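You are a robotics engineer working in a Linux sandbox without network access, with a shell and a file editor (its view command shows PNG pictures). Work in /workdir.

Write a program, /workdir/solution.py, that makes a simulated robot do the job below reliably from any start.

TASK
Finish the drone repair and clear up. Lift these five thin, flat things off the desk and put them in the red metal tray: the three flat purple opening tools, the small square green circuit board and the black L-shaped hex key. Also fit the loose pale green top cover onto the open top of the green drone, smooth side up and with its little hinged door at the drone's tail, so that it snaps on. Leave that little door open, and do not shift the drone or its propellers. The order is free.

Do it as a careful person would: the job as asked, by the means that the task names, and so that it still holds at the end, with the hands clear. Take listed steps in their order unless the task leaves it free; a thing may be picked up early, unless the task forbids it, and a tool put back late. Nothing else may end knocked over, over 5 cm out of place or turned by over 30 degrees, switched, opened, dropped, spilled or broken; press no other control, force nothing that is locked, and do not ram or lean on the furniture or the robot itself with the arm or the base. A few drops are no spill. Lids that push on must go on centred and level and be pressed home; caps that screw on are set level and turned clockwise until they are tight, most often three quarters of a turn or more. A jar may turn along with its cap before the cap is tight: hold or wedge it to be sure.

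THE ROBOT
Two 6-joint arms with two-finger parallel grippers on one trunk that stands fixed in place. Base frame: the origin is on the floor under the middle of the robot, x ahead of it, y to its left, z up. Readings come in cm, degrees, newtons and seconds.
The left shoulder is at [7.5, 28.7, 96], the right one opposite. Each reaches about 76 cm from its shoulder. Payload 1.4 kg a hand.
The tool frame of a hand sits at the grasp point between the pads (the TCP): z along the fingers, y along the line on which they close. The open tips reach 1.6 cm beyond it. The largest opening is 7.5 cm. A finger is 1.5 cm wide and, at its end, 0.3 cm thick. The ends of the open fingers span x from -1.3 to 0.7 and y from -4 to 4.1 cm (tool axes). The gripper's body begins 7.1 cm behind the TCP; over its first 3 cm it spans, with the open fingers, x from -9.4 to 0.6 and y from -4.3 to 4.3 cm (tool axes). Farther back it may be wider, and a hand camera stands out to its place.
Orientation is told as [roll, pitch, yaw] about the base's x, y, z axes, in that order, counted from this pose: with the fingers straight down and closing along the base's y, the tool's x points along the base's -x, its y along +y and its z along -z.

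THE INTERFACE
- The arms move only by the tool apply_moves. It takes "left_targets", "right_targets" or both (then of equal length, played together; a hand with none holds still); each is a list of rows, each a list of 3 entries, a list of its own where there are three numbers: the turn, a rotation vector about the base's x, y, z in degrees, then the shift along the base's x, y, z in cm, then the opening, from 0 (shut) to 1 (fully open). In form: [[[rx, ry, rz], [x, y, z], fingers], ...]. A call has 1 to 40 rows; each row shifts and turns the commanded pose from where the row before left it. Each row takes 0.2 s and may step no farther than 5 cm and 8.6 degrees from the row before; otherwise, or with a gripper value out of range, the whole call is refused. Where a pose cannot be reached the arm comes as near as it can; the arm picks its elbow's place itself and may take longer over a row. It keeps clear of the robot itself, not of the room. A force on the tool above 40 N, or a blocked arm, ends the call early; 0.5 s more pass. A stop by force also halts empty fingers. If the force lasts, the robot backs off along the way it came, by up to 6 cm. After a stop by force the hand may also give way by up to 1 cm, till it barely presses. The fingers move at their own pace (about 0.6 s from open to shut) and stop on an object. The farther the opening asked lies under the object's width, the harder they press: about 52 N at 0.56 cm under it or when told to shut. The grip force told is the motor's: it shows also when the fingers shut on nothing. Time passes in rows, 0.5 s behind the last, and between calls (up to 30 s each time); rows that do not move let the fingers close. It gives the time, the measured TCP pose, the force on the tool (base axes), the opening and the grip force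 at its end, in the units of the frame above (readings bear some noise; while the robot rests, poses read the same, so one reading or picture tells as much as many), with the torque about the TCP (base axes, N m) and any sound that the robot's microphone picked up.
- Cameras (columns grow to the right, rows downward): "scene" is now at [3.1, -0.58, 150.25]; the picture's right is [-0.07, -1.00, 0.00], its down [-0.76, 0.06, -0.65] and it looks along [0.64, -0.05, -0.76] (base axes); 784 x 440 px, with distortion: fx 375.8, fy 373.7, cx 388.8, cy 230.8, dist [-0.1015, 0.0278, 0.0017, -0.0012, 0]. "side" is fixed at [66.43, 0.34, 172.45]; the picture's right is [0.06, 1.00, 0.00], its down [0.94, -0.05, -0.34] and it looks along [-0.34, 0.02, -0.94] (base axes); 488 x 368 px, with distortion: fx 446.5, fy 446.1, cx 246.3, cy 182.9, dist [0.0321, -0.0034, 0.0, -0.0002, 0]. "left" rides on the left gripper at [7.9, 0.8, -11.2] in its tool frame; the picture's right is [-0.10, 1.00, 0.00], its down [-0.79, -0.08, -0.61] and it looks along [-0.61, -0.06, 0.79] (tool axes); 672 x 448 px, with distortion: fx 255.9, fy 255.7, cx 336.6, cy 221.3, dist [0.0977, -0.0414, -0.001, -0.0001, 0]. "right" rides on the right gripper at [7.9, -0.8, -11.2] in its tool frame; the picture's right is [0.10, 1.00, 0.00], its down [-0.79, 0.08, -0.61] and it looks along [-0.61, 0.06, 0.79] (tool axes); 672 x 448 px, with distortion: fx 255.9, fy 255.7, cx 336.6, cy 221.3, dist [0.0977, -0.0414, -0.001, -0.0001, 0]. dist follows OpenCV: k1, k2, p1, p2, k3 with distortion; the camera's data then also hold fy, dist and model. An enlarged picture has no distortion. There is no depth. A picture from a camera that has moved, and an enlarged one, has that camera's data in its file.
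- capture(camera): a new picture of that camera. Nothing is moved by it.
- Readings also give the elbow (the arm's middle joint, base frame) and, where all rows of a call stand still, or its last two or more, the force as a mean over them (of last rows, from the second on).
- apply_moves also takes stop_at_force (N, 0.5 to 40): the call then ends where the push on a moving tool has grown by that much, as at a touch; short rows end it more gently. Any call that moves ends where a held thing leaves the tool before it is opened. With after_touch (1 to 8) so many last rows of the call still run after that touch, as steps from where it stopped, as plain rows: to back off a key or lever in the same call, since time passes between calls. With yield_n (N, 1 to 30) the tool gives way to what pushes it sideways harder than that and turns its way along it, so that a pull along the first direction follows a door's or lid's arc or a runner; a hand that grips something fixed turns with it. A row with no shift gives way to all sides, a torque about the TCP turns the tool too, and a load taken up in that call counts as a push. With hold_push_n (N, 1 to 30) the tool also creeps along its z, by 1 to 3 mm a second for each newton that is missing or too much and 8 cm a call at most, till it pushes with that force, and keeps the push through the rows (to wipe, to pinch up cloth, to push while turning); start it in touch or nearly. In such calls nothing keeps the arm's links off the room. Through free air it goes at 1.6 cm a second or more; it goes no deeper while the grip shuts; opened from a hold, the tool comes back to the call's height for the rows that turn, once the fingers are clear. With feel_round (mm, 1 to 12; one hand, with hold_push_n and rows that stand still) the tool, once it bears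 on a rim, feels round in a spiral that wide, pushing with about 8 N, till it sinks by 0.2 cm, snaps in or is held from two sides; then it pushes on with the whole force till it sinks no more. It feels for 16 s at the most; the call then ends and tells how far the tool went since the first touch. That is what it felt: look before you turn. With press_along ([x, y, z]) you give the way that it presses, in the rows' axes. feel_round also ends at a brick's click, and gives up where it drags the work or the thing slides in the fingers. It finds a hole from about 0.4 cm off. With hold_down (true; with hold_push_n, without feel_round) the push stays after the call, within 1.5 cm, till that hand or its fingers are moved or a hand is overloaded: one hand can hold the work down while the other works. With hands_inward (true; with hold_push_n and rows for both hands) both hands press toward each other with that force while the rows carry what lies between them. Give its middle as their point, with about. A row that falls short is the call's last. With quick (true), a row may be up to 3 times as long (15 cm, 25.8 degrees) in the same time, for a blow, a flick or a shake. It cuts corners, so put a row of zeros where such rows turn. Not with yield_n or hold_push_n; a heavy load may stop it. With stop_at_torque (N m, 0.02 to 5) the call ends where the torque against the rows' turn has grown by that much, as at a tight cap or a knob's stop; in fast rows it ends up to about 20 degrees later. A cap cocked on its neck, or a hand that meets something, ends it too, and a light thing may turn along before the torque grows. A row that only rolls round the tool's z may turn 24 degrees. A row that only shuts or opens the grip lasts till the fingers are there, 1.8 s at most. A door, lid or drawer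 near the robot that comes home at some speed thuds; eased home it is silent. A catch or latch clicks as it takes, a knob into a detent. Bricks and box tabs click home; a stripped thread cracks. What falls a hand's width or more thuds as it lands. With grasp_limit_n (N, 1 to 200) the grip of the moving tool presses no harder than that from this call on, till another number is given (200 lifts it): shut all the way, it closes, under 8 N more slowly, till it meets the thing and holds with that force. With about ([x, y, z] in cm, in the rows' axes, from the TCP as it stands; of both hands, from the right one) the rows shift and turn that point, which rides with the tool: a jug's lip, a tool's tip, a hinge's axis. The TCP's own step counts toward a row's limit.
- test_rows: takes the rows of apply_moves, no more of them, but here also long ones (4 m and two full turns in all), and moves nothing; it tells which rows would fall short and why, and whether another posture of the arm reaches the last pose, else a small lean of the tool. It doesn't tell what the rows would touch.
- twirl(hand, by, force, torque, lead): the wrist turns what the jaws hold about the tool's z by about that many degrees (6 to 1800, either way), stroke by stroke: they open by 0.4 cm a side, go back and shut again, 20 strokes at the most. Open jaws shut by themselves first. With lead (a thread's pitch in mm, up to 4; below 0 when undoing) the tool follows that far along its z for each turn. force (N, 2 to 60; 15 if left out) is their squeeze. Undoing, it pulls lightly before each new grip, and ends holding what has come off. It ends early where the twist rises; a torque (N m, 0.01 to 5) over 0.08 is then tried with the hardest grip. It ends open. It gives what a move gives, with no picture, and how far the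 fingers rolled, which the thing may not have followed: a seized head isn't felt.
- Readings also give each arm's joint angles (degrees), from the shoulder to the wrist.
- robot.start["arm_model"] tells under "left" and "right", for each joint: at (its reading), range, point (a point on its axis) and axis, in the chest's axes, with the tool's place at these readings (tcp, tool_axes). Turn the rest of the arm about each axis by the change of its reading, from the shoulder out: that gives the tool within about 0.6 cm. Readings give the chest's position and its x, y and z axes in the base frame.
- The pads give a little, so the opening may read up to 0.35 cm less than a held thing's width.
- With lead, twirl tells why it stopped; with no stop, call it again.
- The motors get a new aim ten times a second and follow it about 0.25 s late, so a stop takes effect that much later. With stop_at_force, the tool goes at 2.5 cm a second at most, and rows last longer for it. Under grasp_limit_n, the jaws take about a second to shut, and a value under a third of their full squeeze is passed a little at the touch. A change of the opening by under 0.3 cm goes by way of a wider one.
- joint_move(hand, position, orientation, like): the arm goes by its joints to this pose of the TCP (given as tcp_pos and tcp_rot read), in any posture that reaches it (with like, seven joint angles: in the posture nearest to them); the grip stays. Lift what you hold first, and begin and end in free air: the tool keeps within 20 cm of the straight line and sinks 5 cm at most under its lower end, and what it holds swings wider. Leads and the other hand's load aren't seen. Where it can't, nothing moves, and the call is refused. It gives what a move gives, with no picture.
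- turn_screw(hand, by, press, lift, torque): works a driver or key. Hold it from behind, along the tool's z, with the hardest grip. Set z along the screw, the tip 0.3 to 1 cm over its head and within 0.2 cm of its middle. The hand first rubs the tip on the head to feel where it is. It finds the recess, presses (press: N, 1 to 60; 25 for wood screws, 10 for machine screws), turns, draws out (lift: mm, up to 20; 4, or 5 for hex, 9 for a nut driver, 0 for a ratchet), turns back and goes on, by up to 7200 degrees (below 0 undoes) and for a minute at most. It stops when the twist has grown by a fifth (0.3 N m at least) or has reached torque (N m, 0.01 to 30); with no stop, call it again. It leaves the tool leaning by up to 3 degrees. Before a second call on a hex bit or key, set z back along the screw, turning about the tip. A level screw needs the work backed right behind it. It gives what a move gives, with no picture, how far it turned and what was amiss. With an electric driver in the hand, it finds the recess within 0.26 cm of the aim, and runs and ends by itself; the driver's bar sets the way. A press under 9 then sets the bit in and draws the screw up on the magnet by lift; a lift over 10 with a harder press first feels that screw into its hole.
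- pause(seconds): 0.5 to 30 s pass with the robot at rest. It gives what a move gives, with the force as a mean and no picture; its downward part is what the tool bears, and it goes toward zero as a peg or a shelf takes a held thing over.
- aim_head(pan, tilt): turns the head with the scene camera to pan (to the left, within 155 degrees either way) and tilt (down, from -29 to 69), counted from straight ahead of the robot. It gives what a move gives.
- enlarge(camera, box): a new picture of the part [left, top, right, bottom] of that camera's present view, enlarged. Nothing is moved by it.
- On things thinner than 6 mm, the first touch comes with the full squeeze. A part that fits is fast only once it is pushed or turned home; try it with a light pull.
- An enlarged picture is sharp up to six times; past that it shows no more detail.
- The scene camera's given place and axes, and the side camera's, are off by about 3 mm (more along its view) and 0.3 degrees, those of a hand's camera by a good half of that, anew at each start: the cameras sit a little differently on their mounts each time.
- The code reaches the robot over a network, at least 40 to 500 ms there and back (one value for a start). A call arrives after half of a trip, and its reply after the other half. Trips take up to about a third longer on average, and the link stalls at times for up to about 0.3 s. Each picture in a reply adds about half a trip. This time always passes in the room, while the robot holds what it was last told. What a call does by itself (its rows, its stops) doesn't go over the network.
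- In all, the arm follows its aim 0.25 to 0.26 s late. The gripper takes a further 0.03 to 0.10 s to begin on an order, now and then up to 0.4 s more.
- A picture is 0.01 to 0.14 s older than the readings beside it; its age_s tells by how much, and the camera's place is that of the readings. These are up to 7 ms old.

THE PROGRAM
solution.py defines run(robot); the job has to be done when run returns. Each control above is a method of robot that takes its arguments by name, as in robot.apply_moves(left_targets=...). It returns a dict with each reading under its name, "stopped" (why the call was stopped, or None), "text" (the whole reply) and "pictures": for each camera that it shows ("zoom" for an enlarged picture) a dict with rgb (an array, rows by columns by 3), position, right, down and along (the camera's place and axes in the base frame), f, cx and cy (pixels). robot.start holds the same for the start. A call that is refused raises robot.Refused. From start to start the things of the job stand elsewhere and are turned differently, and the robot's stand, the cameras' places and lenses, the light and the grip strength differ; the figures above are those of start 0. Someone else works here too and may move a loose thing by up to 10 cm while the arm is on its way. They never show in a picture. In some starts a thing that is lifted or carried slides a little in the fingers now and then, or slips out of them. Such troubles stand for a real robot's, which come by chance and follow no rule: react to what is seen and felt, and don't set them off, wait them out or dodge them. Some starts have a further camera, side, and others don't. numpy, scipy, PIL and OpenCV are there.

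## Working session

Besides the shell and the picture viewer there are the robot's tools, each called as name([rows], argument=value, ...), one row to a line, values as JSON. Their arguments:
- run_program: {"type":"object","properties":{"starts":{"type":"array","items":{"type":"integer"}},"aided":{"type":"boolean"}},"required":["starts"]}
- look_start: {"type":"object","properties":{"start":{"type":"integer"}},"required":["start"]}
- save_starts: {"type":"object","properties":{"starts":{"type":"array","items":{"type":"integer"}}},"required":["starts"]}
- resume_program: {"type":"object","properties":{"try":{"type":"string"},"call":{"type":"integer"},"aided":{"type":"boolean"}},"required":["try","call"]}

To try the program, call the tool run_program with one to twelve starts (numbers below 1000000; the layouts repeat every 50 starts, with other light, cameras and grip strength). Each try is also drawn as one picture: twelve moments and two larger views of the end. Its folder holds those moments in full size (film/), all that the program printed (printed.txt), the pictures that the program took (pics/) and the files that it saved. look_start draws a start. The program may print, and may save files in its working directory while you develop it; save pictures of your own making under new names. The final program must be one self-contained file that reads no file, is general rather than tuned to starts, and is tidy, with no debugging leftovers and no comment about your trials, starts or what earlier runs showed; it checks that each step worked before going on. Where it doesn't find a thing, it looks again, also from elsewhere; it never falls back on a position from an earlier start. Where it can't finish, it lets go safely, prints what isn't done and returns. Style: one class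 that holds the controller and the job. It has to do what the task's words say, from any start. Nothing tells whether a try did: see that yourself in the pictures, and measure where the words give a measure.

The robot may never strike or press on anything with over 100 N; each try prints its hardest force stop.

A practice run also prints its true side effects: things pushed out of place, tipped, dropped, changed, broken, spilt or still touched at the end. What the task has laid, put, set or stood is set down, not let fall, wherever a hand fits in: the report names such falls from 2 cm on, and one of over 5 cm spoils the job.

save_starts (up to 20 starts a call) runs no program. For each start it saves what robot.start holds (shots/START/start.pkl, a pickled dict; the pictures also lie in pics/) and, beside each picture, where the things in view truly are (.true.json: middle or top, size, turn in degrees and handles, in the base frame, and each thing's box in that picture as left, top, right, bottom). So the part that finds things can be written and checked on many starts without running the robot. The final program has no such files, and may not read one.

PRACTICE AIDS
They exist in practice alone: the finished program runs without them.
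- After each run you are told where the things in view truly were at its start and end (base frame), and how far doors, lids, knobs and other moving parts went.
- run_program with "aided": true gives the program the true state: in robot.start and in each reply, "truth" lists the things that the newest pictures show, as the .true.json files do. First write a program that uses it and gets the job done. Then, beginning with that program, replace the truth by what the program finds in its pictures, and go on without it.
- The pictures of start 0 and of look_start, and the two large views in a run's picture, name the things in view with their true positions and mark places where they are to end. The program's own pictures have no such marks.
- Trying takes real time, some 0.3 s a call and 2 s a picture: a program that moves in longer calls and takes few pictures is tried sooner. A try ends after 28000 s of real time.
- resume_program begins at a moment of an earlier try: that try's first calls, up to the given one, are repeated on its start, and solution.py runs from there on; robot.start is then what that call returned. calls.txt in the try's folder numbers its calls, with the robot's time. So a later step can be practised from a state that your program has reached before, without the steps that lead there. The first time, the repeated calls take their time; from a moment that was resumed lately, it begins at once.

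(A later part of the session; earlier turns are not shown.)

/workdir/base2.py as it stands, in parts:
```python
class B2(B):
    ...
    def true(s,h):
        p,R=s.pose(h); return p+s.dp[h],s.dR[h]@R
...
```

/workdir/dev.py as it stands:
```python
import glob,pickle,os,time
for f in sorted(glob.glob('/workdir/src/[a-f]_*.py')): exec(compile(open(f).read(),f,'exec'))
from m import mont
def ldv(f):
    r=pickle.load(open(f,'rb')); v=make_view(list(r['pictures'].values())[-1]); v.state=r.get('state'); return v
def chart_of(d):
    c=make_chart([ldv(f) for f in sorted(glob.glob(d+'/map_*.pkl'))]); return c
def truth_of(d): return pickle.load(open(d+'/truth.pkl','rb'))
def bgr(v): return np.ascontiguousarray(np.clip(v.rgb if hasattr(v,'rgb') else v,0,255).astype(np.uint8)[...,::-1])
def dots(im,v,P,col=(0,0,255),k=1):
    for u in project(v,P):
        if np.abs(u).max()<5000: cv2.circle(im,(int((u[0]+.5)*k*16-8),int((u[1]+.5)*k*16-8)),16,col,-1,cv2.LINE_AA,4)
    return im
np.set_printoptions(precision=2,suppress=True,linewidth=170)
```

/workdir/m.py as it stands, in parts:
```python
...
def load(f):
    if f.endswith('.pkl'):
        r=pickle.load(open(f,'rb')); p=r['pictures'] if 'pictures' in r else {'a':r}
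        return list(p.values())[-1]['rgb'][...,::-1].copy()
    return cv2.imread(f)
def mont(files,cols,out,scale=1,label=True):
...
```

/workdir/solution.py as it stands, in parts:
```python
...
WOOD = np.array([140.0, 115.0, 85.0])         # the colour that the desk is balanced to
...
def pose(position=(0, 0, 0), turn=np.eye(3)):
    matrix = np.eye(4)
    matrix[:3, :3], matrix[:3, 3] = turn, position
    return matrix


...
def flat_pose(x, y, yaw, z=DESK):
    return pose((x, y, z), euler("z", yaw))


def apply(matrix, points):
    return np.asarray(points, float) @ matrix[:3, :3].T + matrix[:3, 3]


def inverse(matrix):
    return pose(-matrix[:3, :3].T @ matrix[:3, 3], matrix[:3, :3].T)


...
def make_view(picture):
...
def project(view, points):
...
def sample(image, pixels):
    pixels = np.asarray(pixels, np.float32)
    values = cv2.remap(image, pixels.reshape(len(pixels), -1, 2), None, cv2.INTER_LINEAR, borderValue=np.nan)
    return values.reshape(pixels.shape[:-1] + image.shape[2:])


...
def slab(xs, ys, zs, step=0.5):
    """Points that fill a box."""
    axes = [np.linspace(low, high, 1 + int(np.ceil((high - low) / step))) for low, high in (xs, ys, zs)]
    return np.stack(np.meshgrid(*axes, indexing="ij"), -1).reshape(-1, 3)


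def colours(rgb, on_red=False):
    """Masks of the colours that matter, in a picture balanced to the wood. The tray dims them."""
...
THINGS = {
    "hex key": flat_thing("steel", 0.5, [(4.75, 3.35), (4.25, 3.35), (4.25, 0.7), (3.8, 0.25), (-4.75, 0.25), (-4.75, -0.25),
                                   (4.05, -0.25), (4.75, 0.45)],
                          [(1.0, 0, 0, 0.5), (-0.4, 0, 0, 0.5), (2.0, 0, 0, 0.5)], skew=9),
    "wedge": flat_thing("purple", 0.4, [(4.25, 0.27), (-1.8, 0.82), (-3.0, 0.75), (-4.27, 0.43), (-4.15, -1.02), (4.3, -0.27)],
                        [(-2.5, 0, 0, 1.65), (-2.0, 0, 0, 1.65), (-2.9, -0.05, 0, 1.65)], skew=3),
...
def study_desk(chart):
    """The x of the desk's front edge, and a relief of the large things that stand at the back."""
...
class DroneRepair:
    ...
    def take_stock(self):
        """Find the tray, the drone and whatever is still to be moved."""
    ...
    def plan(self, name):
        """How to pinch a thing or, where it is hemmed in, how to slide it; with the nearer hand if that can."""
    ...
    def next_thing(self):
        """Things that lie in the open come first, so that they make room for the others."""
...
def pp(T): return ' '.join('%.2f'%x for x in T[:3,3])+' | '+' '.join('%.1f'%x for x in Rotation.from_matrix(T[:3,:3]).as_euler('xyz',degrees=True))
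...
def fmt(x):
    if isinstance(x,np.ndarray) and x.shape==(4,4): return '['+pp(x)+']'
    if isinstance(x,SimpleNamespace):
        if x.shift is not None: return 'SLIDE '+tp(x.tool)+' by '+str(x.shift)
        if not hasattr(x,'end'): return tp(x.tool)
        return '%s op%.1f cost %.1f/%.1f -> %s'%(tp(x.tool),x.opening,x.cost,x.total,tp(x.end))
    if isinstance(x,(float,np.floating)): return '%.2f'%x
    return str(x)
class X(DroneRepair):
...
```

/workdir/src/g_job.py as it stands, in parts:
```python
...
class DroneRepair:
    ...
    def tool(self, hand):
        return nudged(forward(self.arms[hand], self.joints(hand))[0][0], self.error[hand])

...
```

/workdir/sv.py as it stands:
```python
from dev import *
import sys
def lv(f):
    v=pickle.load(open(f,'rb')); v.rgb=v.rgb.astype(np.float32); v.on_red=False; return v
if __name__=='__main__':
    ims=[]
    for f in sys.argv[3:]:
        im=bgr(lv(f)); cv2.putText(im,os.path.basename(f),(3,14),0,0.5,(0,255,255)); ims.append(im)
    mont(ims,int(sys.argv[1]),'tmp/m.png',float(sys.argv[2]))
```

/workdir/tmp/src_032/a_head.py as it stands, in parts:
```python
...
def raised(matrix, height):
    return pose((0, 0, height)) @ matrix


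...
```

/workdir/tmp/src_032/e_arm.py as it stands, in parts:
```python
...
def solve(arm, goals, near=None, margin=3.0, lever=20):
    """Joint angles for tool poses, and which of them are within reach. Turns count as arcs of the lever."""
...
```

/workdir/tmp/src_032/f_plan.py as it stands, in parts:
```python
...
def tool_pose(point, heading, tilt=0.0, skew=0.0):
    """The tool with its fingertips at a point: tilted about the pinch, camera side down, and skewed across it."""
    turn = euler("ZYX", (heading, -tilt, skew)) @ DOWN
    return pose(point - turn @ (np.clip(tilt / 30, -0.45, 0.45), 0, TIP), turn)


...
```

```bash
cd /workdir && ls shots/20 shots/20/pics; python3 -c "
import json,glob
f=glob.glob('shots/20/**/*scene*.true.json',recursive=True)[0]
d=json.load(open(f))
for x in (d if isinstance(d,list) else d.get('things',d)): print(str(x)[:230])
"; for i in 20 22 23 24 25 26 27 28; do cp runs/033_start$i/chart00.v tmp/chart$i.v; done; nproc; cat t12.py | head -30
```

```text
shots/20:
pics
start.pkl

shots/20/pics:
000_left.json
000_left.png
000_left.true.json
000_right.json
000_right.png
000_right.true.json
000_scene.json
000_scene.png
000_scene.true.json
000_side.json
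000_side.png
000_side.true.json
{'name': 'hex key', 'centre': [43.6, -26.7, 75.2], 'size': [9.5, 3.6, 0.5], 'yaw': 79.0, 'tilt': 0, 'foot_top_z': [75.0, 75.5], 'handles': [[44.9, -27.9, 75.2]], 'box': [430, 220, 464, 232]}
{'name': 'red battery tray', 'top': [56.4, -0.6, 75.2], 'size': [9.4, 11.8], 'yaw': 78.0}
{'name': 'wide opening wedge', 'centre': [51.0, -15.6, 75.2], 'size': [1.8, 8.6, 0.4], 'yaw': -28.0, 'tilt': 0, 'foot_top_z': [75.0, 75.4], 'box': [388, 206, 418, 217]}
{'name': 'pry tool', 'centre': [59.7, -17.8, 75.2], 'size': [1.6, 8.8, 0.5], 'yaw': -106.0, 'tilt': 0, 'foot_top_z': [75.0, 75.5], 'box': [401, 176, 405, 197]}
{'name': 'steel case opener', 'centre': [61.8, -25.9, 75.2], 'size': [2.3, 7.2, 0.4], 'yaw': 134.0, 'tilt': 0, 'foot_top_z': [75.0, 75.3], 'box': [417, 170, 438, 185]}
{'name': 'spare motor board', 'centre': [42.5, -35.8, 75.1], 'size': [4.4, 4.8, 0.3], 'yaw': 103.0, 'tilt': 0, 'foot_top_z': [75.0, 75.3], 'box': [468, 214, 490, 233]}
{'name': 'camera drone', 'centre': [44.7, 16.6, 77.0], 'size': [7.1, 14.0, 4.0], 'yaw': 89.0, 'tilt': 0, 'foot_top_z': [75.0, 79.0]}
{'name': 'front left motor', 'centre': [40.6, 7.6, 79.5], 'moves': 'turns', 'axis': [0.0, 0.0, 1.0], 'pivot': [40.6, 7.6, 79.8], 'now': -0.0, 'shut_open': [0.0, 360.0]}
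{'name': 'front left first propeller blade', 'centre': [41.9, 9.4, 80.0], 'moves': 'turns', 'axis': [0.0, 0.0, 1.0], 'pivot': [40.4, 7.1, 80.1], 'now': 0.0, 'shut_open': [0.0, 360.0]}
{'name': 'front left second propeller blade', 'centre': [42.0, 10.3, 80.2], 'moves': 'turns', 'axis': [0.0, 0.0, 1.0], 'pivot': [40.2, 8.1, 80.3], 'now': 0.0, 'shut_open': [0.0, 360.0]}
{'name': 'front left drone arm', 'centre': [41.1, 8.9, 78.1], 'handles': [[41.0, 8.9, 78.6]], 'moves': 'turns', 'axis': [0.0, 0.0, 1.0], 'pivot': [42.7, 13.4, 78.0], 'now': 0.0, 'shut_open': [0.0, 100.0], 'box': [310, 249, 330, 25
{'name': 'drone camera', 'centre': [38.3, 16.2, 77.1], 'moves': 'turns', 'axis': [-0.03, 1.0, 0.0], 'pivot': [38.2, 16.2, 77.1], 'now': 0.0, 'shut_open': [0.0, -85.0]}
{'name': 'front right first propeller blade', 'centre': [37.7, 24.6, 80.1], 'moves': 'turns', 'axis': [0.0, 0.0, 1.0], 'pivot': [40.2, 25.0, 80.2], 'now': -0.0, 'shut_open': [0.0, 360.0], 'box': [249, 261, 255, 281]}
{'name': 'front right motor', 'centre': [40.2, 25.2, 79.5], 'moves': 'turns', 'axis': [0.0, 0.0, 1.0], 'pivot': [40.2, 25.2, 79.8], 'now': 0.0, 'shut_open': [0.0, 360.0]}
{'name': 'front right drone arm', 'centre': [40.8, 23.8, 78.1], 'handles': [[40.8, 23.9, 78.6]], 'moves': 'turns', 'axis': [0.0, 0.0, -1.0], 'pivot': [42.5, 19.4, 78.0], 'now': 0.0, 'shut_open': [0.0, 100.0], 'box': [248, 256, 268
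{'name': 'front right second propeller blade', 'centre': [39.6, 28.3, 80.1], 'moves': 'turns', 'axis': [0.0, 0.0, 1.0], 'pivot': [39.6, 25.7, 80.2], 'now': -0.0, 'shut_open': [0.0, 360.0], 'box': [227, 264, 249, 270]}
2
import sys,time
exec(open('/workdir/solution.py').read())
from sv import lv,bgr,dots
i=4
st=pickle.load(open(f'/workdir/shots/{i}/start.pkl','rb'))
s=X(SimpleNamespace(start=st)); s.note=lambda *a: None
def survey():
    s.chart=lv(f'/workdir/tmp/chart{i}.v'); s.chart.hidden=cv2.dilate(np.uint8(~s.chart.seen), np.ones((5, 5))); s.edge,s.clutter=study_desk(s.chart)
s.survey=survey; s.take_stock()
n='hex key'; print(pp(s.loose[n])); r=s.relief(n)
o=pinch_options(n,s.loose[n],s.arms['right'],ceilings(r),s.edge); print(len(o),[round(x.cost,1) for x in o[:5]])
print(r[cells_of(apply(s.loose[n],THINGS[n].body))].max(), s.clutter[cells_of(apply(s.loose[n],THINGS[n].body))].max())
print(slide_option(n,s.loose[n],s.arms['right'],r,s.edge))
im=bgr(s.chart); dots(im,s.chart,np.array([(s.edge,y,75) for y in np.arange(-30,0,1.)])); im[cv2.resize(r,None,fx=2,fy=2,interpolation=0)>0,0]=255
cv2.imwrite('tmp/m.png',cv2.resize(im[450:800,1100:1900],None,fx=1.5,fy=1.5))
```

```bash
cd /workdir && cat > t40.py <<'EOF'
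import json,glob,pickle
out={}
for i in range(40):
    T={}
    for f in sorted(glob.glob(f'shots/{i}/pics/*.true.json')):
        d=json.load(open(f))
        for x in (d if isinstance(d,list) else d.get('things',d)): T.setdefault(x['name'],x)
    out[i]=T
    if i==0: print([k for k in T if 'prop' not in k and 'arm' not in k and 'motor' not in k])
    def g(n):
        x=T.get(n)
        if not x: return '      -        '
        c=x.get('centre') or x.get('top'); return '%4.0f %4.0f %4.0f |'%(c[0],c[1],x['yaw'])
    print('%2d'%i,*[g(n) for n in ['camera drone','drone top cover','red battery tray','hex key','wide opening wedge','pry tool','steel case opener','spare motor board']])
pickle.dump(out,open('tmp/truths.pkl','wb'))
EOF
python3 t40.py
```

```text
['hex key', 'red battery tray', 'wide opening wedge', 'pry tool', 'steel case opener', 'camera drone']
 0   48   17 -100 |       -           42   -2 -105 |   37  -19  -87 |   44  -11   90 |   58  -20  162 |   57  -10   -7 |   37  -29  -75 |
 1   44   14   75 |       -           42    2   90 |   33  -14  -81 |   39   -6   90 |   51   -6   92 |   51  -18  100 |   44  -26  -38 |
 2   42   14  -96 |       -           50   -2  -89 |   41  -18  153 |   48  -10   95 |   55  -28  162 |   51  -16 -112 |   48  -41  -29 |
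 3   42   11 -106 |       -           42   -3   90 |   35  -22   62 |   39  -11   90 |   46  -14  -85 |   49  -24 -115 |   46  -32 -141 |
 4   46   14  -82 |       -           53   -2 -175 |   41  -18  -85 |   52  -17   93 |   60  -15 -173 |   57  -25  167 |   62  -27 -162 |
 5   44   15  -11 |       -           49   -2 -129 |   40  -20    5 |   45  -13   83 |   50  -24 -137 |   56  -16 -165 |   57  -32  -74 |
 6   52   19  145 |       -           54    4  -84 |   44  -21 -107 |   45  -10   -2 |   57  -19   83 |   62   -7    0 |   51  -11 -157 |
 7   43   13  107 |       -           50   -3  102 |   39  -22   87 |   54  -14  -56 |   54  -26  -10 |   46  -17 -173 |   48  -39  131 |
 8   45   10  162 |       -           49   -8  -95 |   39  -30 -158 |   54  -24  155 |   40   -9   -2 |   44  -36   61 |   43  -45   11 |
 9   50   15 -166 |       -           55   -0   84 |   48  -25 -176 |   57  -12   68 |   44  -17  -91 |   58  -21  -62 |   47  -38  -80 |
10   44   20    8 |       -           43    2  -77 |   32   -9   85 |   39   -6   90 |   41  -11   98 |   49  -17  -85 |   36  -25  -38 |
11   48    8 -101 |       -           53   -8  -64 |   47  -29 -172 |   52  -17   86 |   61  -21  -71 |   61  -28  154 |   51  -34   91 |
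12   40   19  -97 |       -           47    3 -159 |   42  -16   -9 |   44   -6   90 |   57  -14  171 |   54  -18   13 |   54  -32  160 |
13   38   15  170 |       -           44   -2   18 |   38  -26 -165 |   42  -17  -99 |   33  -17 -175 |   50  -26  119 |   41  -37  121 |
14   43   10  132 |       -           52   -7   76 |   39  -32  -13 |   38  -11   -1 |   50  -17   74 |   55  -28 -110 |   53  -34 -130 |
15   44   13  154 |       -           42   -2   97 |   40  -19   17 |   49  -12  -92 |   51  -19  138 |   52  -25   62 |   42  -31  -76 |
16   40   12 -152 |       -           42   -3   90 |   34  -18   90 |   42  -17  178 |   49  -14  -28 |   50  -23  -49 |   40  -35  -78 |
17   39   10 -176 |       -           52   -7    8 |   39  -23   90 |   44  -16   90 |   55  -17  -94 |   41  -34  173 |   50  -33 -149 |
18   43   14    2 |       -           48   -2   15 |   40  -18  -88 |   47  -16  -47 |   58  -20    6 |   44  -28  -73 |   52  -26  102 |
19   46   12  -94 |       -           44   -4   13 |   36  -28   -4 |   37  -17  132 |   46  -19   13 |   33  -36   38 |   48  -27  -90 |
20   45   17   89 |       -           56   -1   78 |   44  -27   79 |   51  -16  -28 |   60  -18 -106 |   62  -26  134 |   42  -36  103 |
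21   52   12  -69 |       -           58   -2   -8 |   42  -20   99 |   55  -28  179 |   60  -17  157 |   47   -8 -100 |   49  -30  -16 |
22   46   18   97 |       -           52   -2 -162 |   37  -13   97 |   48  -17 -168 |   45  -27 -147 |   56  -22  117 |   38  -26 -111 |
23   50   10  -23 |       -           51   -7   67 |   37  -23   92 |   57  -22 -150 |   52  -28   11 |   43  -32   16 |   44  -39 -155 |
24   48    8  -72 |       -           54   -6   -2 |   39  -23   90 |   53  -20  149 |   51  -30   80 |   47  -22  -42 |   50  -38 -139 |
25   47   14   96 |       -           51   -4  -99 |   44  -24    3 |   45  -15    7 |   56  -18  166 |   52  -33 -115 |   42  -29  122 |
26   47   16 -106 |       -           46    2   90 |   43  -12  161 |   59  -12 -179 |   46  -22 -154 |   53  -27   81 |   54  -18   72 |
27   53    8  -30 |       -           51   -9 -155 |   50  -24   -3 |   61   -9 -174 |   63  -20    7 |   51  -28   66 |   44  -33  -97 |
28   44   15 -103 |       -           49   -2  163 |   45  -15 -170 |   46  -11   88 |   58  -19 -161 |   53  -31  -24 |   42  -29   19 |
29   49   12  -90 |       -           51   -4  137 |   38  -30  118 |   40  -19   92 |   55  -23  111 |   51  -31 -157 |   57  -35 -100 |
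30   49   19 -115 |       -           54    3  -66 |   41  -18  -90 |   53   -6   90 |   56  -23   50 |   53  -13  -73 |   43  -29   16 |
31   44   22  -90 |       -           47    6 -141 |   34  -13   90 |   53  -12  -14 |   40  -14 -161 |   46  -23   94 |   38  -24  -23 |
32   48   21  -99 |       -           52    6 -159 |   38  -13 -107 |   54   -9 -131 |   52  -15   86 |   50  -29   62 |   37  -30  -91 |
33   46   10  166 |       -           49   -6 -173 |   42  -26   62 |   46  -16   87 |   51  -21   56 |   53  -29  125 |   40  -37 -131 |
34   37   25  177 |       -           49    4  -93 |   38   -8 -140 |   51   -8  -82 |   54  -15  108 |   48  -22   72 |   38  -34   91 |
35   39   11  178 |       -           42   -7   56 |   40  -30 -101 |   44  -16   90 |   48  -19  -80 |   46  -25 -137 |   52  -35 -168 |
36   41   14   96 |       -           48   -1  -92 |   33  -24 -108 |   33   -1   36 |   50  -12  -48 |   45  -32  120 |   35  -40   69 |
37   40   12 -107 |       -           40   -3  116 |   36  -28  172 |   39  -11   90 |   49  -26  116 |   50  -16 -122 |   38  -35  -74 |
38   37   16 -172 |       -           45   -0   -1 |   38  -17   12 |   52   -6  175 |   34   -3   80 |   46  -19 -176 |   49  -26  -88 |
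39   48   18  132 |       -           52    2   90 |   46  -23  -98 |   61    4    4 |   58  -12  111 |   43  -13   10 |   60  -20 -106 |
```

```bash
cd /workdir && python3 -c "
import pickle,collections
o=pickle.load(open('tmp/truths.pkl','rb'))
print(collections.Counter(k for T in o.values() for k in T))
"; grep -h "stock cover\|stock drone" runs/033_start*/log.txt | head -30
```

```text
Counter({'hex key': 40, 'red battery tray': 40, 'wide opening wedge': 40, 'pry tool': 40, 'steel case opener': 40, 'spare motor board': 40, 'camera drone': 40, 'front right motor': 31, 'front right drone arm': 28, 'front right second propeller blade': 28, 'rear right first propeller blade': 27, 'rear right second propeller blade': 23, 'rear right motor': 23, 'drone camera': 23, 'front right first propeller blade': 23, 'front left second propeller blade': 22, 'rear right drone arm': 21, 'chipped propeller blade': 19, 'front left first propeller blade': 17, 'rear left first propeller blade': 16, 'front left motor': 16, 'front left drone arm': 13, 'rear left motor': 11, 'rear left drone arm': 11})
   6 L00 stock drone 0.97 [45.23 16.80 75.01 | -0.1 0.3 -178.3]
   6 L00 stock cover 0.84 [52.80 30.44 75.00 | -0.0 -0.0 -87.8]
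 350 L40 stock drone 0.96 [45.23 16.80 75.01 | -0.1 0.2 -178.3]
 350 L40 stock cover 0.83 [52.80 30.44 75.00 | -0.0 -0.0 -87.8]
 376 L41 stock drone 0.96 [45.23 16.80 75.01 | -0.1 0.2 -178.3]
 376 L41 stock cover 0.83 [52.80 30.44 75.00 | -0.0 -0.0 -87.8]
 403 L42 stock drone 0.96 [45.23 16.80 75.01 | -0.1 0.2 -178.3]
 403 L42 stock cover 0.83 [52.80 30.44 75.00 | -0.0 0.0 -87.8]
 430 L43 stock drone 0.97 [45.23 16.80 75.01 | -0.1 0.2 -178.3]
 430 L43 stock cover 0.83 [52.80 30.44 75.00 | -0.0 -0.0 -87.8]
 457 L44 stock drone 0.96 [45.23 16.80 75.01 | -0.1 0.2 -178.3]
 457 L44 stock cover 0.83 [52.80 30.44 75.00 | -0.0 -0.0 -87.8]
 483 L45 stock drone 0.95 [45.23 16.80 75.01 | -0.1 0.2 -178.3]
 483 L45 stock cover 0.82 [52.80 30.44 75.00 | -0.0 -0.0 -87.8]
   9 L00 stock drone 0.98 [46.40 18.46 75.00 | -0.0 0.0 -169.8]
   9 L00 stock cover 0.89 [47.51 30.45 75.00 | 0.0 -0.0 -87.4]
 301 L35 stock drone 0.97 [46.40 18.46 75.00 | -0.0 0.0 -169.8]
 301 L35 stock cover 0.89 [47.51 30.45 75.00 | 0.0 -0.0 -87.4]
   8 L00 stock drone 0.99 [49.81 9.40 74.99 | 0.1 0.2 69.2]
   8 L00 stock cover 0.86 [46.88 24.88 74.99 | -0.0 -0.1 -87.7]
 241 L24 stock drone 1.00 [49.81 9.40 74.99 | 0.1 0.2 69.2]
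 241 L24 stock cover 0.86 [46.88 24.89 74.99 | -0.0 -0.1 -87.7]
   8 L00 stock drone 0.97 [48.79 7.95 75.01 | -0.0 -0.1 21.2]
   8 L00 stock cover 0.71 [47.56 25.13 75.00 | 0.0 -0.1 -86.4]
  54 L02 stock drone 0.97 [48.79 7.95 75.01 | -0.0 -0.1 21.2]
  54 L02 stock cover 0.72 [47.56 25.13 75.00 | 0.0 -0.1 -86.4]
 363 L40 stock cover 0.93 [46.27 26.60 74.99 | -0.1 -0.0 -117.3]
 766 L73 stock cover 0.92 [43.03 31.36 75.00 | -0.1 -0.0 -117.8]
 876 L81 stock cover 0.93 [42.75 35.14 75.00 | -0.1 -0.1 -116.7]
1212 L107 stock cover 0.91 [42.99 40.67 75.00 | -0.0 -0.0 -117.8]
```

```bash
cd /workdir && cat > t41.py <<'EOF'
# layouts (tray, drone, loose) of all shown starts -> tmp/layouts.pkl
import sys,time,os; os.environ['OMP_NUM_THREADS']=os.environ['OPENBLAS_NUM_THREADS']='1'
exec(open('/workdir/solution.py').read())
from sv import lv
TR=pickle.load(open('tmp/truths.pkl','rb'))
names={'hex key':'hex key','wedge':'wide opening wedge','pry tool':'pry tool','case opener':'steel case opener','board':'spare motor board'}
out={}
for i in range(40):
    st=pickle.load(open(f'/workdir/shots/{i}/start.pkl','rb'))
    s=X(SimpleNamespace(start=st)); s.note=lambda *a: None
    if os.path.exists(f'tmp/chart{i}.v'):
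        def survey():
            s.chart=lv(f'/workdir/tmp/chart{i}.v'); s.chart.hidden=cv2.dilate(np.uint8(~s.chart.seen), np.ones((5, 5))); s.edge,s.clutter=study_desk(s.chart)
        s.survey=survey; s.park=lambda h:None
        try: s.take_stock()
        except Exception as e: print(i,'ERR',e); continue
        out[i]=dict(tray=s.tray,drone=s.drone,loose=s.loose,edge=s.edge,clutter=s.clutter)
        if i in (20,22,23,25,27,28):
          for n,tn in list(names.items())+[('drone','camera drone'),('tray','red battery tray')]:
            x=TR[i][tn]; c=x.get('centre') or x.get('top'); P=s.loose.get(n,getattr(s,n,None))
            if P is not None: print('   ',i,n,pp(inverse(flat_pose(c[0],c[1],x['yaw']))@P))
        print(i,'edge %.1f'%s.edge,'cover',pp(s.loose['cover']) if 'cover' in s.loose else None,'drone',pp(s.drone))
pickle.dump(out,open('tmp/layouts.pkl','wb'))
EOF
time python3 t41.py | cut -c1-120 | grep -v "^    2[0238]"
```

```text
0 edge 35.2 cover 47.49 30.74 75.00 | -0.0 0.0 -87.5 drone 48.53 17.20 75.01 | 0.0 -0.2 -7.0
1 edge 29.8 cover 42.19 35.03 75.00 | -0.0 0.0 -87.9 drone 43.93 13.97 74.99 | 0.1 -0.2 167.4
2 edge 34.8 cover 47.32 29.52 75.00 | 0.0 -0.1 -87.8 drone 41.70 12.91 74.99 | -0.1 0.2 -3.9
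3 edge 30.1 cover 42.34 30.74 75.00 | -0.0 0.0 -87.7 drone 42.24 11.37 75.00 | -0.1 -0.1 -13.4
4 edge 39.8 cover 52.23 29.93 75.00 | -0.0 -0.0 -87.6 drone 46.61 13.84 75.00 | -0.0 0.0 10.3
5 edge 34.8 cover 47.24 29.85 75.00 | 0.0 -0.1 -87.7 drone 44.12 14.42 74.99 | 0.0 0.1 81.3
6 edge 39.5 cover 51.91 35.25 75.00 | -0.0 -0.0 -87.7 drone 52.06 18.67 74.99 | -0.1 -0.1 -121.9
7 edge 34.6 cover 46.78 29.57 75.00 | -0.0 -0.0 -87.1 drone 42.46 12.54 74.99 | -0.0 -0.3 -160.1
8 edge 34.9 cover 47.31 24.90 74.99 | -0.0 -0.1 -87.8 drone 44.84 9.59 74.99 | -0.1 -0.2 -105.7
9 edge 39.8 cover 52.32 30.50 75.00 | -0.0 0.0 -87.5 drone 50.32 15.27 75.00 | -0.1 0.0 -73.5
10 edge 29.7 cover 41.81 35.30 75.00 | -0.0 -0.0 -87.5 drone 44.11 19.67 75.00 | 0.0 0.0 100.4
11 edge 39.9 cover 52.41 24.67 74.99 | 0.0 -0.1 -87.6 drone 48.07 7.78 75.00 | -0.0 -0.0 -8.0
12 edge 34.5 cover 46.72 34.95 75.00 | -0.0 -0.1 -87.4 drone 39.83 19.11 74.99 | -0.1 0.2 -4.4
13 edge 29.6 cover 41.91 29.78 75.00 | -0.0 -0.0 -87.8 drone 37.33 14.38 75.00 | -0.1 -0.0 -97.8
14 edge 35.1 cover 47.46 25.98 75.01 | -0.0 0.1 -87.7 drone 43.07 10.07 75.00 | -0.0 0.0 -135.4
15 edge 34.5 cover 46.93 30.24 75.00 | -0.0 -0.0 -87.8 drone 44.27 13.18 74.99 | -0.1 -0.1 -113.9
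16 edge 30.0 cover 42.31 30.38 75.00 | -0.0 -0.0 -87.8 drone 40.52 12.11 75.00 | 0.0 -0.0 -60.0
17 edge 35.1 cover 47.43 24.93 75.00 | -0.0 -0.1 -87.7 drone 39.46 9.24 74.99 | -0.2 -0.0 -83.3
18 edge 34.8 cover 46.91 30.27 75.00 | 0.0 -0.1 -87.3 drone 43.05 14.47 74.99 | 0.2 0.0 95.2
19 edge 30.3 cover 42.37 25.42 74.99 | -0.0 -0.1 -87.7 drone 45.77 11.80 74.99 | -0.0 0.1 -1.6
20 edge 40.2 cover 52.80 30.44 75.00 | -0.0 -0.0 -87.8 drone 45.23 16.80 75.01 | -0.1 0.3 -178.3
21 edge 39.5 cover 51.94 30.61 75.00 | -0.0 -0.0 -87.5 drone 52.14 12.75 75.00 | 0.0 0.1 23.4
22 edge 35.3 cover 47.51 30.45 75.00 | 0.0 -0.0 -87.4 drone 46.40 18.46 75.00 | -0.0 0.0 -169.8
23 edge 34.6 cover 46.88 24.88 74.99 | -0.0 -0.1 -87.7 drone 49.81 9.40 74.99 | 0.1 0.2 69.2
24 edge 35.1 cover 47.56 25.12 75.00 | 0.0 -0.1 -86.4 drone 48.79 7.95 75.01 | -0.0 -0.1 21.2
    25 hex key 0.01 -1.47 0.00 | 0.0 0.0 0.4
    25 wedge 0.08 0.12 0.00 | 0.0 0.0 85.9
    25 pry tool 0.15 -0.14 0.00 | 0.0 0.0 -85.1
    25 case opener -0.19 0.03 0.00 | 0.0 0.0 87.8
    25 board 0.15 -0.01 0.00 | 0.0 0.0 -90.3
    25 drone 0.13 0.20 -0.00 | -0.0 -0.1 92.3
    25 tray -0.10 -0.06 0.02 | -0.0 0.4 -90.0
25 edge 34.7 cover 46.93 30.34 75.00 | 0.0 -0.1 -87.4 drone 46.39 13.91 75.00 | -0.0 -0.1 -171.7
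26 edge 34.9 cover 47.11 35.28 75.00 | -0.0 -0.0 -87.4 drone 47.04 15.88 75.00 | -0.1 -0.2 -13.3
    27 hex key -0.28 -1.71 0.00 | 0.0 0.0 -0.9
    27 wedge 0.61 0.96 0.00 | 0.0 0.0 83.9
    27 pry tool -0.41 -0.05 0.00 | 0.0 0.0 94.7
    27 case opener -0.33 0.19 0.00 | 0.0 0.0 87.5
    27 board 0.11 -0.30 0.00 | 0.0 0.0 -90.2
    27 drone -0.08 -0.34 -0.01 | 0.2 0.2 92.7
    27 tray 0.30 0.05 -0.01 | 0.1 -0.1 -90.0
27 edge 39.5 cover 51.90 24.79 74.99 | -0.0 -0.1 -87.5 drone 52.36 7.85 74.99 | 0.2 0.2 62.7
28 ERR 'types.SimpleNamespace' object has no attribute 'apply_moves'
real	6m51.351s
user	6m51.177s
sys	0m1.212s
```

```bash
cd /workdir && cat > t42.py <<'EOF'
import sys,time,os; os.environ['OMP_NUM_THREADS']=os.environ['OPENBLAS_NUM_THREADS']='1'
exec(open('/workdir/solution.py').read())
TR=pickle.load(open('tmp/truths.pkl','rb')); L=pickle.load(open('tmp/layouts.pkl','rb'))
names={'hex key':('hex key',0,-1.55,0),'wedge':('wide opening wedge',0,0,86),'pry tool':('pry tool',0,0,94.7),'case opener':('steel case opener',-.2,0,87.6),'board':('spare motor board',0,0,-90),'drone':('camera drone',0,0,92.5),'tray':('red battery tray',0,0,-90)}
ref={}
for i,l in L.items(): ref[(round((l['edge'])/5),round(l['loose']['cover'][1,3]/5))]=l
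for i in range(28,40):
    st=pickle.load(open(f'/workdir/shots/{i}/start.pkl','rb'))
    sc={}
    for cam in ('scene','side'):
        if cam not in st['pictures']: continue
        v=make_view(st['pictures'][cam])
        P=slab((45,55),(-40,20),(75,75),1); v.rgb*= (WOOD/np.nanmedian(sample(v.rgb,project(v,P)),0)).astype(np.float32)
        m=np.float32(colours(v.rgb)['pale'])
        for k,l in ref.items():
            sc[k]=sc.get(k,0)+np.nanmean(sample(m,project(v,apply(l['loose']['cover'],THINGS['cover'].body*.85))))
    k=max(sc,key=sc.get); l=ref[k]; P={}
    for n,(tn,x,y,a) in names.items():
        t=TR[i][tn]; c=t.get('centre') or t.get('top'); P[n]=flat_pose(c[0],c[1],t['yaw'])@flat_pose(x,y,a,0)
    L[i]=dict(tray=P.pop('tray'),drone=P.pop('drone'),edge=l['edge'],clutter=l['clutter'],loose=dict(P,cover=l['loose']['cover']))
    print(i,k,np.sort(list(sc.values()))[-2:],pp(L[i]['drone']))
pickle.dump(L,open('tmp/layouts.pkl','wb')); print(sorted(ref))
EOF
python3 t42.py
cat > t43.py <<'EOF'
# offline planner over layouts: t43.py [cover|all] N...
import sys,time,os; os.environ['OMP_NUM_THREADS']=os.environ['OPENBLAS_NUM_THREADS']='1'
exec(open('/workdir/solution.py').read())
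L=pickle.load(open('tmp/layouts.pkl','rb'))
def setup(i):
    st=pickle.load(open(f'/workdir/shots/{i}/start.pkl','rb'))
    s=X(SimpleNamespace(start=st)); s.note=lambda *a: None
    vars(s).update(L[i]); s.loose=dict(s.loose); return s
if __name__=='__main__':
  for i in [int(a) for a in sys.argv[2:]] or range(40):
    s=setup(i); t=time.time()
    if sys.argv[1]=='cover':
        s.loose={'cover':s.loose['cover']}
    s.failures.update({n:9 for n in THINGS if n not in s.loose or sys.argv[1]=='flat' and n=='cover'})
    while name:=s.next_thing():
        s.failures[name]=9
        try:
            p=s.plan(name); n=0
            while p.shift is not None and n<3:
                print(i,'  ',name,p.hand,fmt(p)); n+=1
                s.holds[name].append(p.hold); s.loose[name]=pose(p.shift)@s.loose[name]; p=s.plan(name)
            if p.shift is None and name!='cover': s.stowed[name]=inverse(s.tray)@p.end@p.hold
            if n or name=='cover' or p.total>8 or p.hand=='left': print(i,name,p.hand,fmt(p), 'cpu %.0f'%(time.time()-t))
        except RuntimeError as e: print(i,'XXXX',e)
        s.loose.pop(name)
EOF
time python3 t43.py cover | cut -c1-150
```

```text
28 (7, 6) [1.34 1.85] 44.50 14.90 75.00 | 0.0 0.0 -10.5
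29 (6, 5) [1.11 1.15] 49.20 12.20 75.00 | 0.0 0.0 2.5
30 (8, 7) [1.32 1.93] 48.90 19.00 75.00 | 0.0 0.0 -22.5
31 (6, 7) [1.38 1.85] 44.20 22.20 75.00 | 0.0 0.0 2.5
32 (7, 7) [1.33 1.97] 48.50 20.60 75.00 | 0.0 0.0 -6.5
33 (7, 5) [1.4  1.85] 46.40 10.10 75.00 | 0.0 0.0 -101.5
34 (7, 7) [0.81 1.59] 37.30 25.30 75.00 | 0.0 0.0 -90.5
35 (7, 5) [1.3  1.56] 39.00 10.60 75.00 | 0.0 0.0 -89.5
36 (6, 7) [0.85 0.87] 41.30 14.20 75.00 | 0.0 0.0 -171.5
37 (6, 6) [1.15 1.72] 39.80 12.20 75.00 | 0.0 0.0 -14.5
38 (6, 7) [1.45 1.98] 36.70 16.20 75.00 | 0.0 0.0 -79.5
39 (8, 7) [0.82 1.55] 47.80 17.70 75.00 | 0.0 0.0 -135.5
[(6, 5), (6, 6), (6, 7), (7, 5), (7, 6), (7, 7), (8, 5), (8, 6), (8, 7)]
0 cover left 47.83 32.21 75.23 h-88 t30 s-0 op7.2 cost 2.4/6.4 -> 47.97 17.65 78.49 h-7 t33 s-1 cpu 0
1    cover left SLIDE 42.54 36.56 76.30 h-88 t-0 s0 by [-1.04  5.91  0.  ]
1 cover left 41.51 42.15 75.00 h92 t-0 s0 op7.2 cost 1.0/3.2 -> 44.18 13.53 78.26 h-13 t-3 s1 cpu 3
2 cover left 47.66 30.99 75.22 h-88 t30 s0 op7.2 cost 2.4/6.4 -> 41.14 13.34 78.48 h-3 t32 s-2 cpu 1
3 cover left 42.68 32.21 75.23 h-88 t30 s0 op7.2 cost 2.4/4.6 -> 41.74 11.88 78.48 h-13 t32 s-1 cpu 0
4    cover left SLIDE 52.57 31.47 76.30 h-88 t-0 s0 by [-3.   5.2  0. ]
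4 cover left 49.57 36.60 75.22 h-88 t30 s-0 op7.2 cost 2.4/4.6 -> 45.95 14.11 78.48 h11 t32 s-1 cpu 3
5 cover left 47.59 31.06 75.00 h92 t-0 s0 op7.2 cost 1.0/3.2 -> 43.70 14.15 78.27 h-99 t-2 s1 cpu 0
6    cover left SLIDE 52.25 36.79 76.30 h-88 t-0 s0 by [-4.5   7.79  0.  ]
6 cover left 47.75 44.59 75.06 h92 t10 s0 op7.2 cost 1.1/3.3 -> 52.74 19.03 78.31 h58 t8 s1 cpu 3
7    cover left SLIDE 47.10 31.11 76.30 h93 t-0 s0 by [4.5  7.79 0.  ]
7 cover left 51.62 38.58 75.00 h93 t-0 s0 op7.2 cost 1.0/3.2 -> 42.91 12.30 78.26 h20 t-3 s1 cpu 3
8 cover left 47.66 26.11 75.00 h92 t-0 s0 op7.2 cost 1.0/3.2 -> 45.30 9.82 78.27 h74 t-2 s1 cpu 0
9    cover left SLIDE 52.65 32.03 76.30 h-88 t-0 s0 by [-4.5   7.79  0.  ]
9 cover left 48.15 39.76 75.23 h-88 t30 s0 op7.2 cost 2.4/6.4 -> 50.51 15.96 78.48 h-73 t32 s-1 cpu 3
10 cover left 42.16 36.51 75.00 h93 t-0 s0 op7.2 cost 1.0/3.2 -> 43.80 19.28 78.27 h-80 t-2 s1 cpu 0
11 cover left 52.75 26.14 75.22 h-88 t30 s-0 op7.2 cost 2.4/4.6 -> 47.52 8.24 78.49 h-7 t32 s-1 cpu 0
12    cover left SLIDE 47.05 36.49 76.30 h-87 t-0 s0 by [2.   3.46 0.  ]
12 cover left 49.05 39.89 75.22 h-87 t30 s-0 op7.2 cost 2.4/4.6 -> 39.28 19.54 78.48 h-4 t32 s-2 cpu 2
13    cover left SLIDE 42.25 31.31 76.30 h-88 t-0 s0 by [-1.04  5.91  0.  ]
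13 cover left 41.22 36.90 75.00 h92 t-0 s0 op7.2 cost 1.0/3.2 -> 37.75 14.66 78.27 h82 t-2 s1 cpu 2
14 cover left 47.81 27.19 75.01 h92 t-0 s0 op7.2 cost 1.0/3.2 -> 43.56 10.04 78.27 h44 t-2 s1 cpu 0
15 cover left 47.28 31.45 75.00 h92 t-0 s0 op7.2 cost 1.0/3.2 -> 44.76 13.33 78.26 h66 t-3 s1 cpu 1
16    cover left SLIDE 42.65 31.91 76.30 h-88 t-0 s0 by [-1.04  5.91  0.  ]
16 cover left 41.61 37.76 75.23 h-88 t30 s0 op7.2 cost 2.4/4.6 -> 40.55 12.82 78.49 h-59 t32 s-1 cpu 3
17    cover left SLIDE 47.77 26.46 76.29 h-88 t-0 s0 by [3.  5.2 0. ]
17 cover left 50.78 31.59 75.22 h-88 t30 s-0 op7.2 cost 2.4/6.4 -> 39.77 9.88 78.48 h-83 t32 s-2 cpu 2
18    cover left SLIDE 47.23 31.80 76.29 h-87 t-0 s0 by [-2.    3.46  0.  ]
18 cover left 45.25 34.94 75.00 h93 t-0 s0 op7.2 cost 1.0/3.2 -> 42.72 14.11 78.27 h-85 t-2 s1 cpu 2
19 cover left 42.71 26.89 75.22 h-88 t30 s0 op7.2 cost 2.4/6.4 -> 45.18 12.20 78.49 h-1 t32 s-1 cpu 0
20 XXXX there is no way to get at the cover
21 cover left 52.28 32.08 75.22 h-88 t30 s0 op7.2 cost 2.4/4.6 -> 51.44 12.86 78.48 h24 t32 s-1 cpu 0
22    cover left SLIDE 47.84 31.99 76.30 h93 t-0 s0 by [-1.56  8.86  0.  ]
22 cover left 46.29 40.53 75.00 h93 t-0 s0 op7.2 cost 1.0/3.2 -> 46.79 18.15 78.27 h10 t-2 s1 cpu 2
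23 cover left 47.23 26.10 75.00 h92 t-0 s0 op7.2 cost 1.0/3.2 -> 49.35 9.23 78.27 h-111 t-2 s1 cpu 0
24    cover left SLIDE 47.87 26.67 76.29 h-86 t-0 s0 by [-0.69  3.94  0.  ]
24 cover left 47.18 30.54 75.22 h-86 t30 s0 op7.2 cost 2.4/4.6 -> 48.08 8.08 78.50 h22 t32 s-1 cpu 3
25    cover left SLIDE 47.26 31.87 76.29 h-87 t-0 s0 by [-1.04  5.91  0.  ]
25 cover left 46.23 37.46 75.00 h93 t-0 s0 op7.2 cost 1.0/3.2 -> 46.78 13.59 78.27 h8 t-2 s1 cpu 3
26 cover left 47.44 36.75 75.23 h-87 t30 s0 op7.2 cost 2.4/4.6 -> 46.53 16.39 78.49 h-13 t33 s-1 cpu 0
27    cover left SLIDE 52.23 26.33 76.29 h-87 t-0 s0 by [-1.25  2.17  0.  ]
27    cover left SLIDE 50.98 28.49 76.29 h3 t-0 s0 by [-0.43  2.46  0.  ]
27    cover left SLIDE 50.55 30.95 76.29 h93 t-0 s0 by [-0.43  2.46  0.  ]
27 cover left SLIDE 50.13 33.09 76.35 h-87 t10 s-0 by [0.43 2.46 0.  ] cpu 35
28 cover left 47.26 31.81 75.22 h-87 t30 s0 op7.2 cost 2.4/4.6 -> 43.98 15.38 78.49 h-10 t32 s-1 cpu 0
29    cover left SLIDE 42.71 26.96 76.29 h-88 t-0 s0 by [3.  5.2 0. ]
29 cover left 45.71 32.09 75.22 h-88 t30 s0 op7.2 cost 2.4/4.6 -> 48.58 12.55 78.50 h3 t32 s-1 cpu 2
30 cover left 52.25 36.72 75.22 h-88 t30 s0 op7.2 cost 2.4/4.6 -> 48.49 19.58 78.49 h-22 t32 s-1 cpu 0
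31 cover left 42.15 36.77 75.22 h-87 t30 s0 op7.2 cost 2.4/4.6 -> 43.58 22.55 78.49 h3 t32 s-1 cpu 0
32 cover left 47.44 36.75 75.23 h-87 t30 s0 op7.2 cost 2.4/6.4 -> 47.95 21.05 78.49 h-6 t32 s-1 cpu 1
33 cover left 47.89 26.34 75.00 h94 t-0 s0 op7.2 cost 1.0/3.2 -> 46.83 10.35 78.28 h78 t-2 s1 cpu 0
34    cover left SLIDE 47.44 36.81 76.30 h93 t-0 s0 by [1.56 8.86 0.  ]
34 cover left 49.01 45.35 75.00 h93 t-0 s0 op7.2 cost 1.0/3.2 -> 37.68 25.63 78.27 h89 t-2 s1 cpu 2
35    cover left SLIDE 47.87 26.67 76.29 h-86 t-0 s0 by [3.  5.2 0. ]
35 cover left 50.89 31.54 75.00 h94 t-0 s0 op7.2 cost 1.0/3.2 -> 39.37 10.94 78.28 h90 t-2 s1 cpu 2
36 cover left 42.16 36.51 75.00 h93 t-0 s0 op7.2 cost 1.0/3.2 -> 41.68 13.88 78.27 h8 t-2 s1 cpu 0
37 cover left 42.66 31.85 75.23 h-88 t30 s0 op7.2 cost 2.4/4.6 -> 39.31 12.72 78.49 h-14 t32 s-1 cpu 1
38 cover left 42.15 36.77 75.22 h-87 t30 s0 op7.2 cost 2.4/4.6 -> 36.96 16.86 78.49 h-79 t32 s-1 cpu 1
39 cover left 52.26 36.46 75.00 h92 t-0 s0 op7.2 cost 1.0/3.2 -> 48.30 17.67 78.27 h44 t-2 s1 cpu 1
real	1m28.627s
user	1m15.388s
sys	0m12.404s
```

```bash
cd /workdir && cat > t44.py <<'EOF'
from sv import *
import sys
ims=[]
for i in sys.argv[1:]:
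    c=lv(f'tmp/chart{i}.v'); im=bgr(c)[100:850,150:1750]; cv2.putText(im,i,(3,44),0,1.5,(0,255,255),3); ims.append(im)
mont(ims,1,'tmp/m.png',0.5)
EOF
python3 t44.py 20 27 26; cat > t45.py <<'EOF'
from t43 import *
s=setup(0); arm=s.arms['left']; print(arm.range, arm.points, arm.tool[:3,3])
for bend in (52,45,40):
  globals()['LEAST_BEND']=bend
  for z in (75,79):
    row=[]
    for rel,tilt,skew in ((0,0,0),(0,15,0),(0,30,0),(0,40,0),(90,0,0),(90,30,0),(45,30,0),(90,0,5),(90,0,-5)):
        r=np.arange(35,72,.25); T=np.array([tool_pose(np.array([7.5+x,28.7,z]),rel,tilt,skew) for x in r])
        j,g=solve(arm,T); j2,g2=solve(arm,raised(T,4.8),j); ok=g&g2&(j2[:,2]>bend); row.append(r[ok].max() if ok.any() else 0)
    print(bend,z,row)
EOF
python3 t45.py
```

```text
[[-148.  173.]
 [ -88.  118.]
 [  40.  175.]
 [ -88.   88.]
 [   2.  178.]
 [-118.  118.]] [[  6.    30.    91.92]
 [  7.51  28.69  96.01]
 [ 10.92  25.76 122.03]
 [ 29.97   9.35 123.94]
 [ 33.     6.75 116.57]
 [ 30.     9.29 113.01]] [25.59  9.18 99.92]
52 75 [np.float64(43.75), np.float64(50.0), np.float64(57.0), np.float64(61.5), np.float64(48.25), np.float64(47.25), np.float64(54.25), np.float64(46.0), np.float64(50.5)]
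52 79 [np.float64(42.75), np.float64(49.0), np.float64(56.25), np.float64(60.75), np.float64(47.25), np.float64(46.25), np.float64(53.25), np.float64(45.0), np.float64(49.5)]
45 75 [np.float64(44.75), np.float64(51.0), np.float64(58.0), np.float64(62.5), np.float64(49.0), np.float64(48.25), np.float64(55.0), np.float64(47.0), np.float64(51.25)]
45 79 [np.float64(43.75), np.float64(50.0), np.float64(57.0), np.float64(61.75), np.float64(48.25), np.float64(47.25), np.float64(54.25), np.float64(46.0), np.float64(50.5)]
40 75 [np.float64(45.0), np.float64(51.25), np.float64(58.25), np.float64(62.75), np.float64(49.5), np.float64(48.5), np.float64(55.5), np.float64(47.25), np.float64(51.75)]
40 79 [np.float64(44.25), np.float64(50.5), np.float64(57.5), np.float64(62.0), np.float64(48.5), np.float64(47.75), np.float64(54.5), np.float64(46.25), np.float64(50.75)]
```

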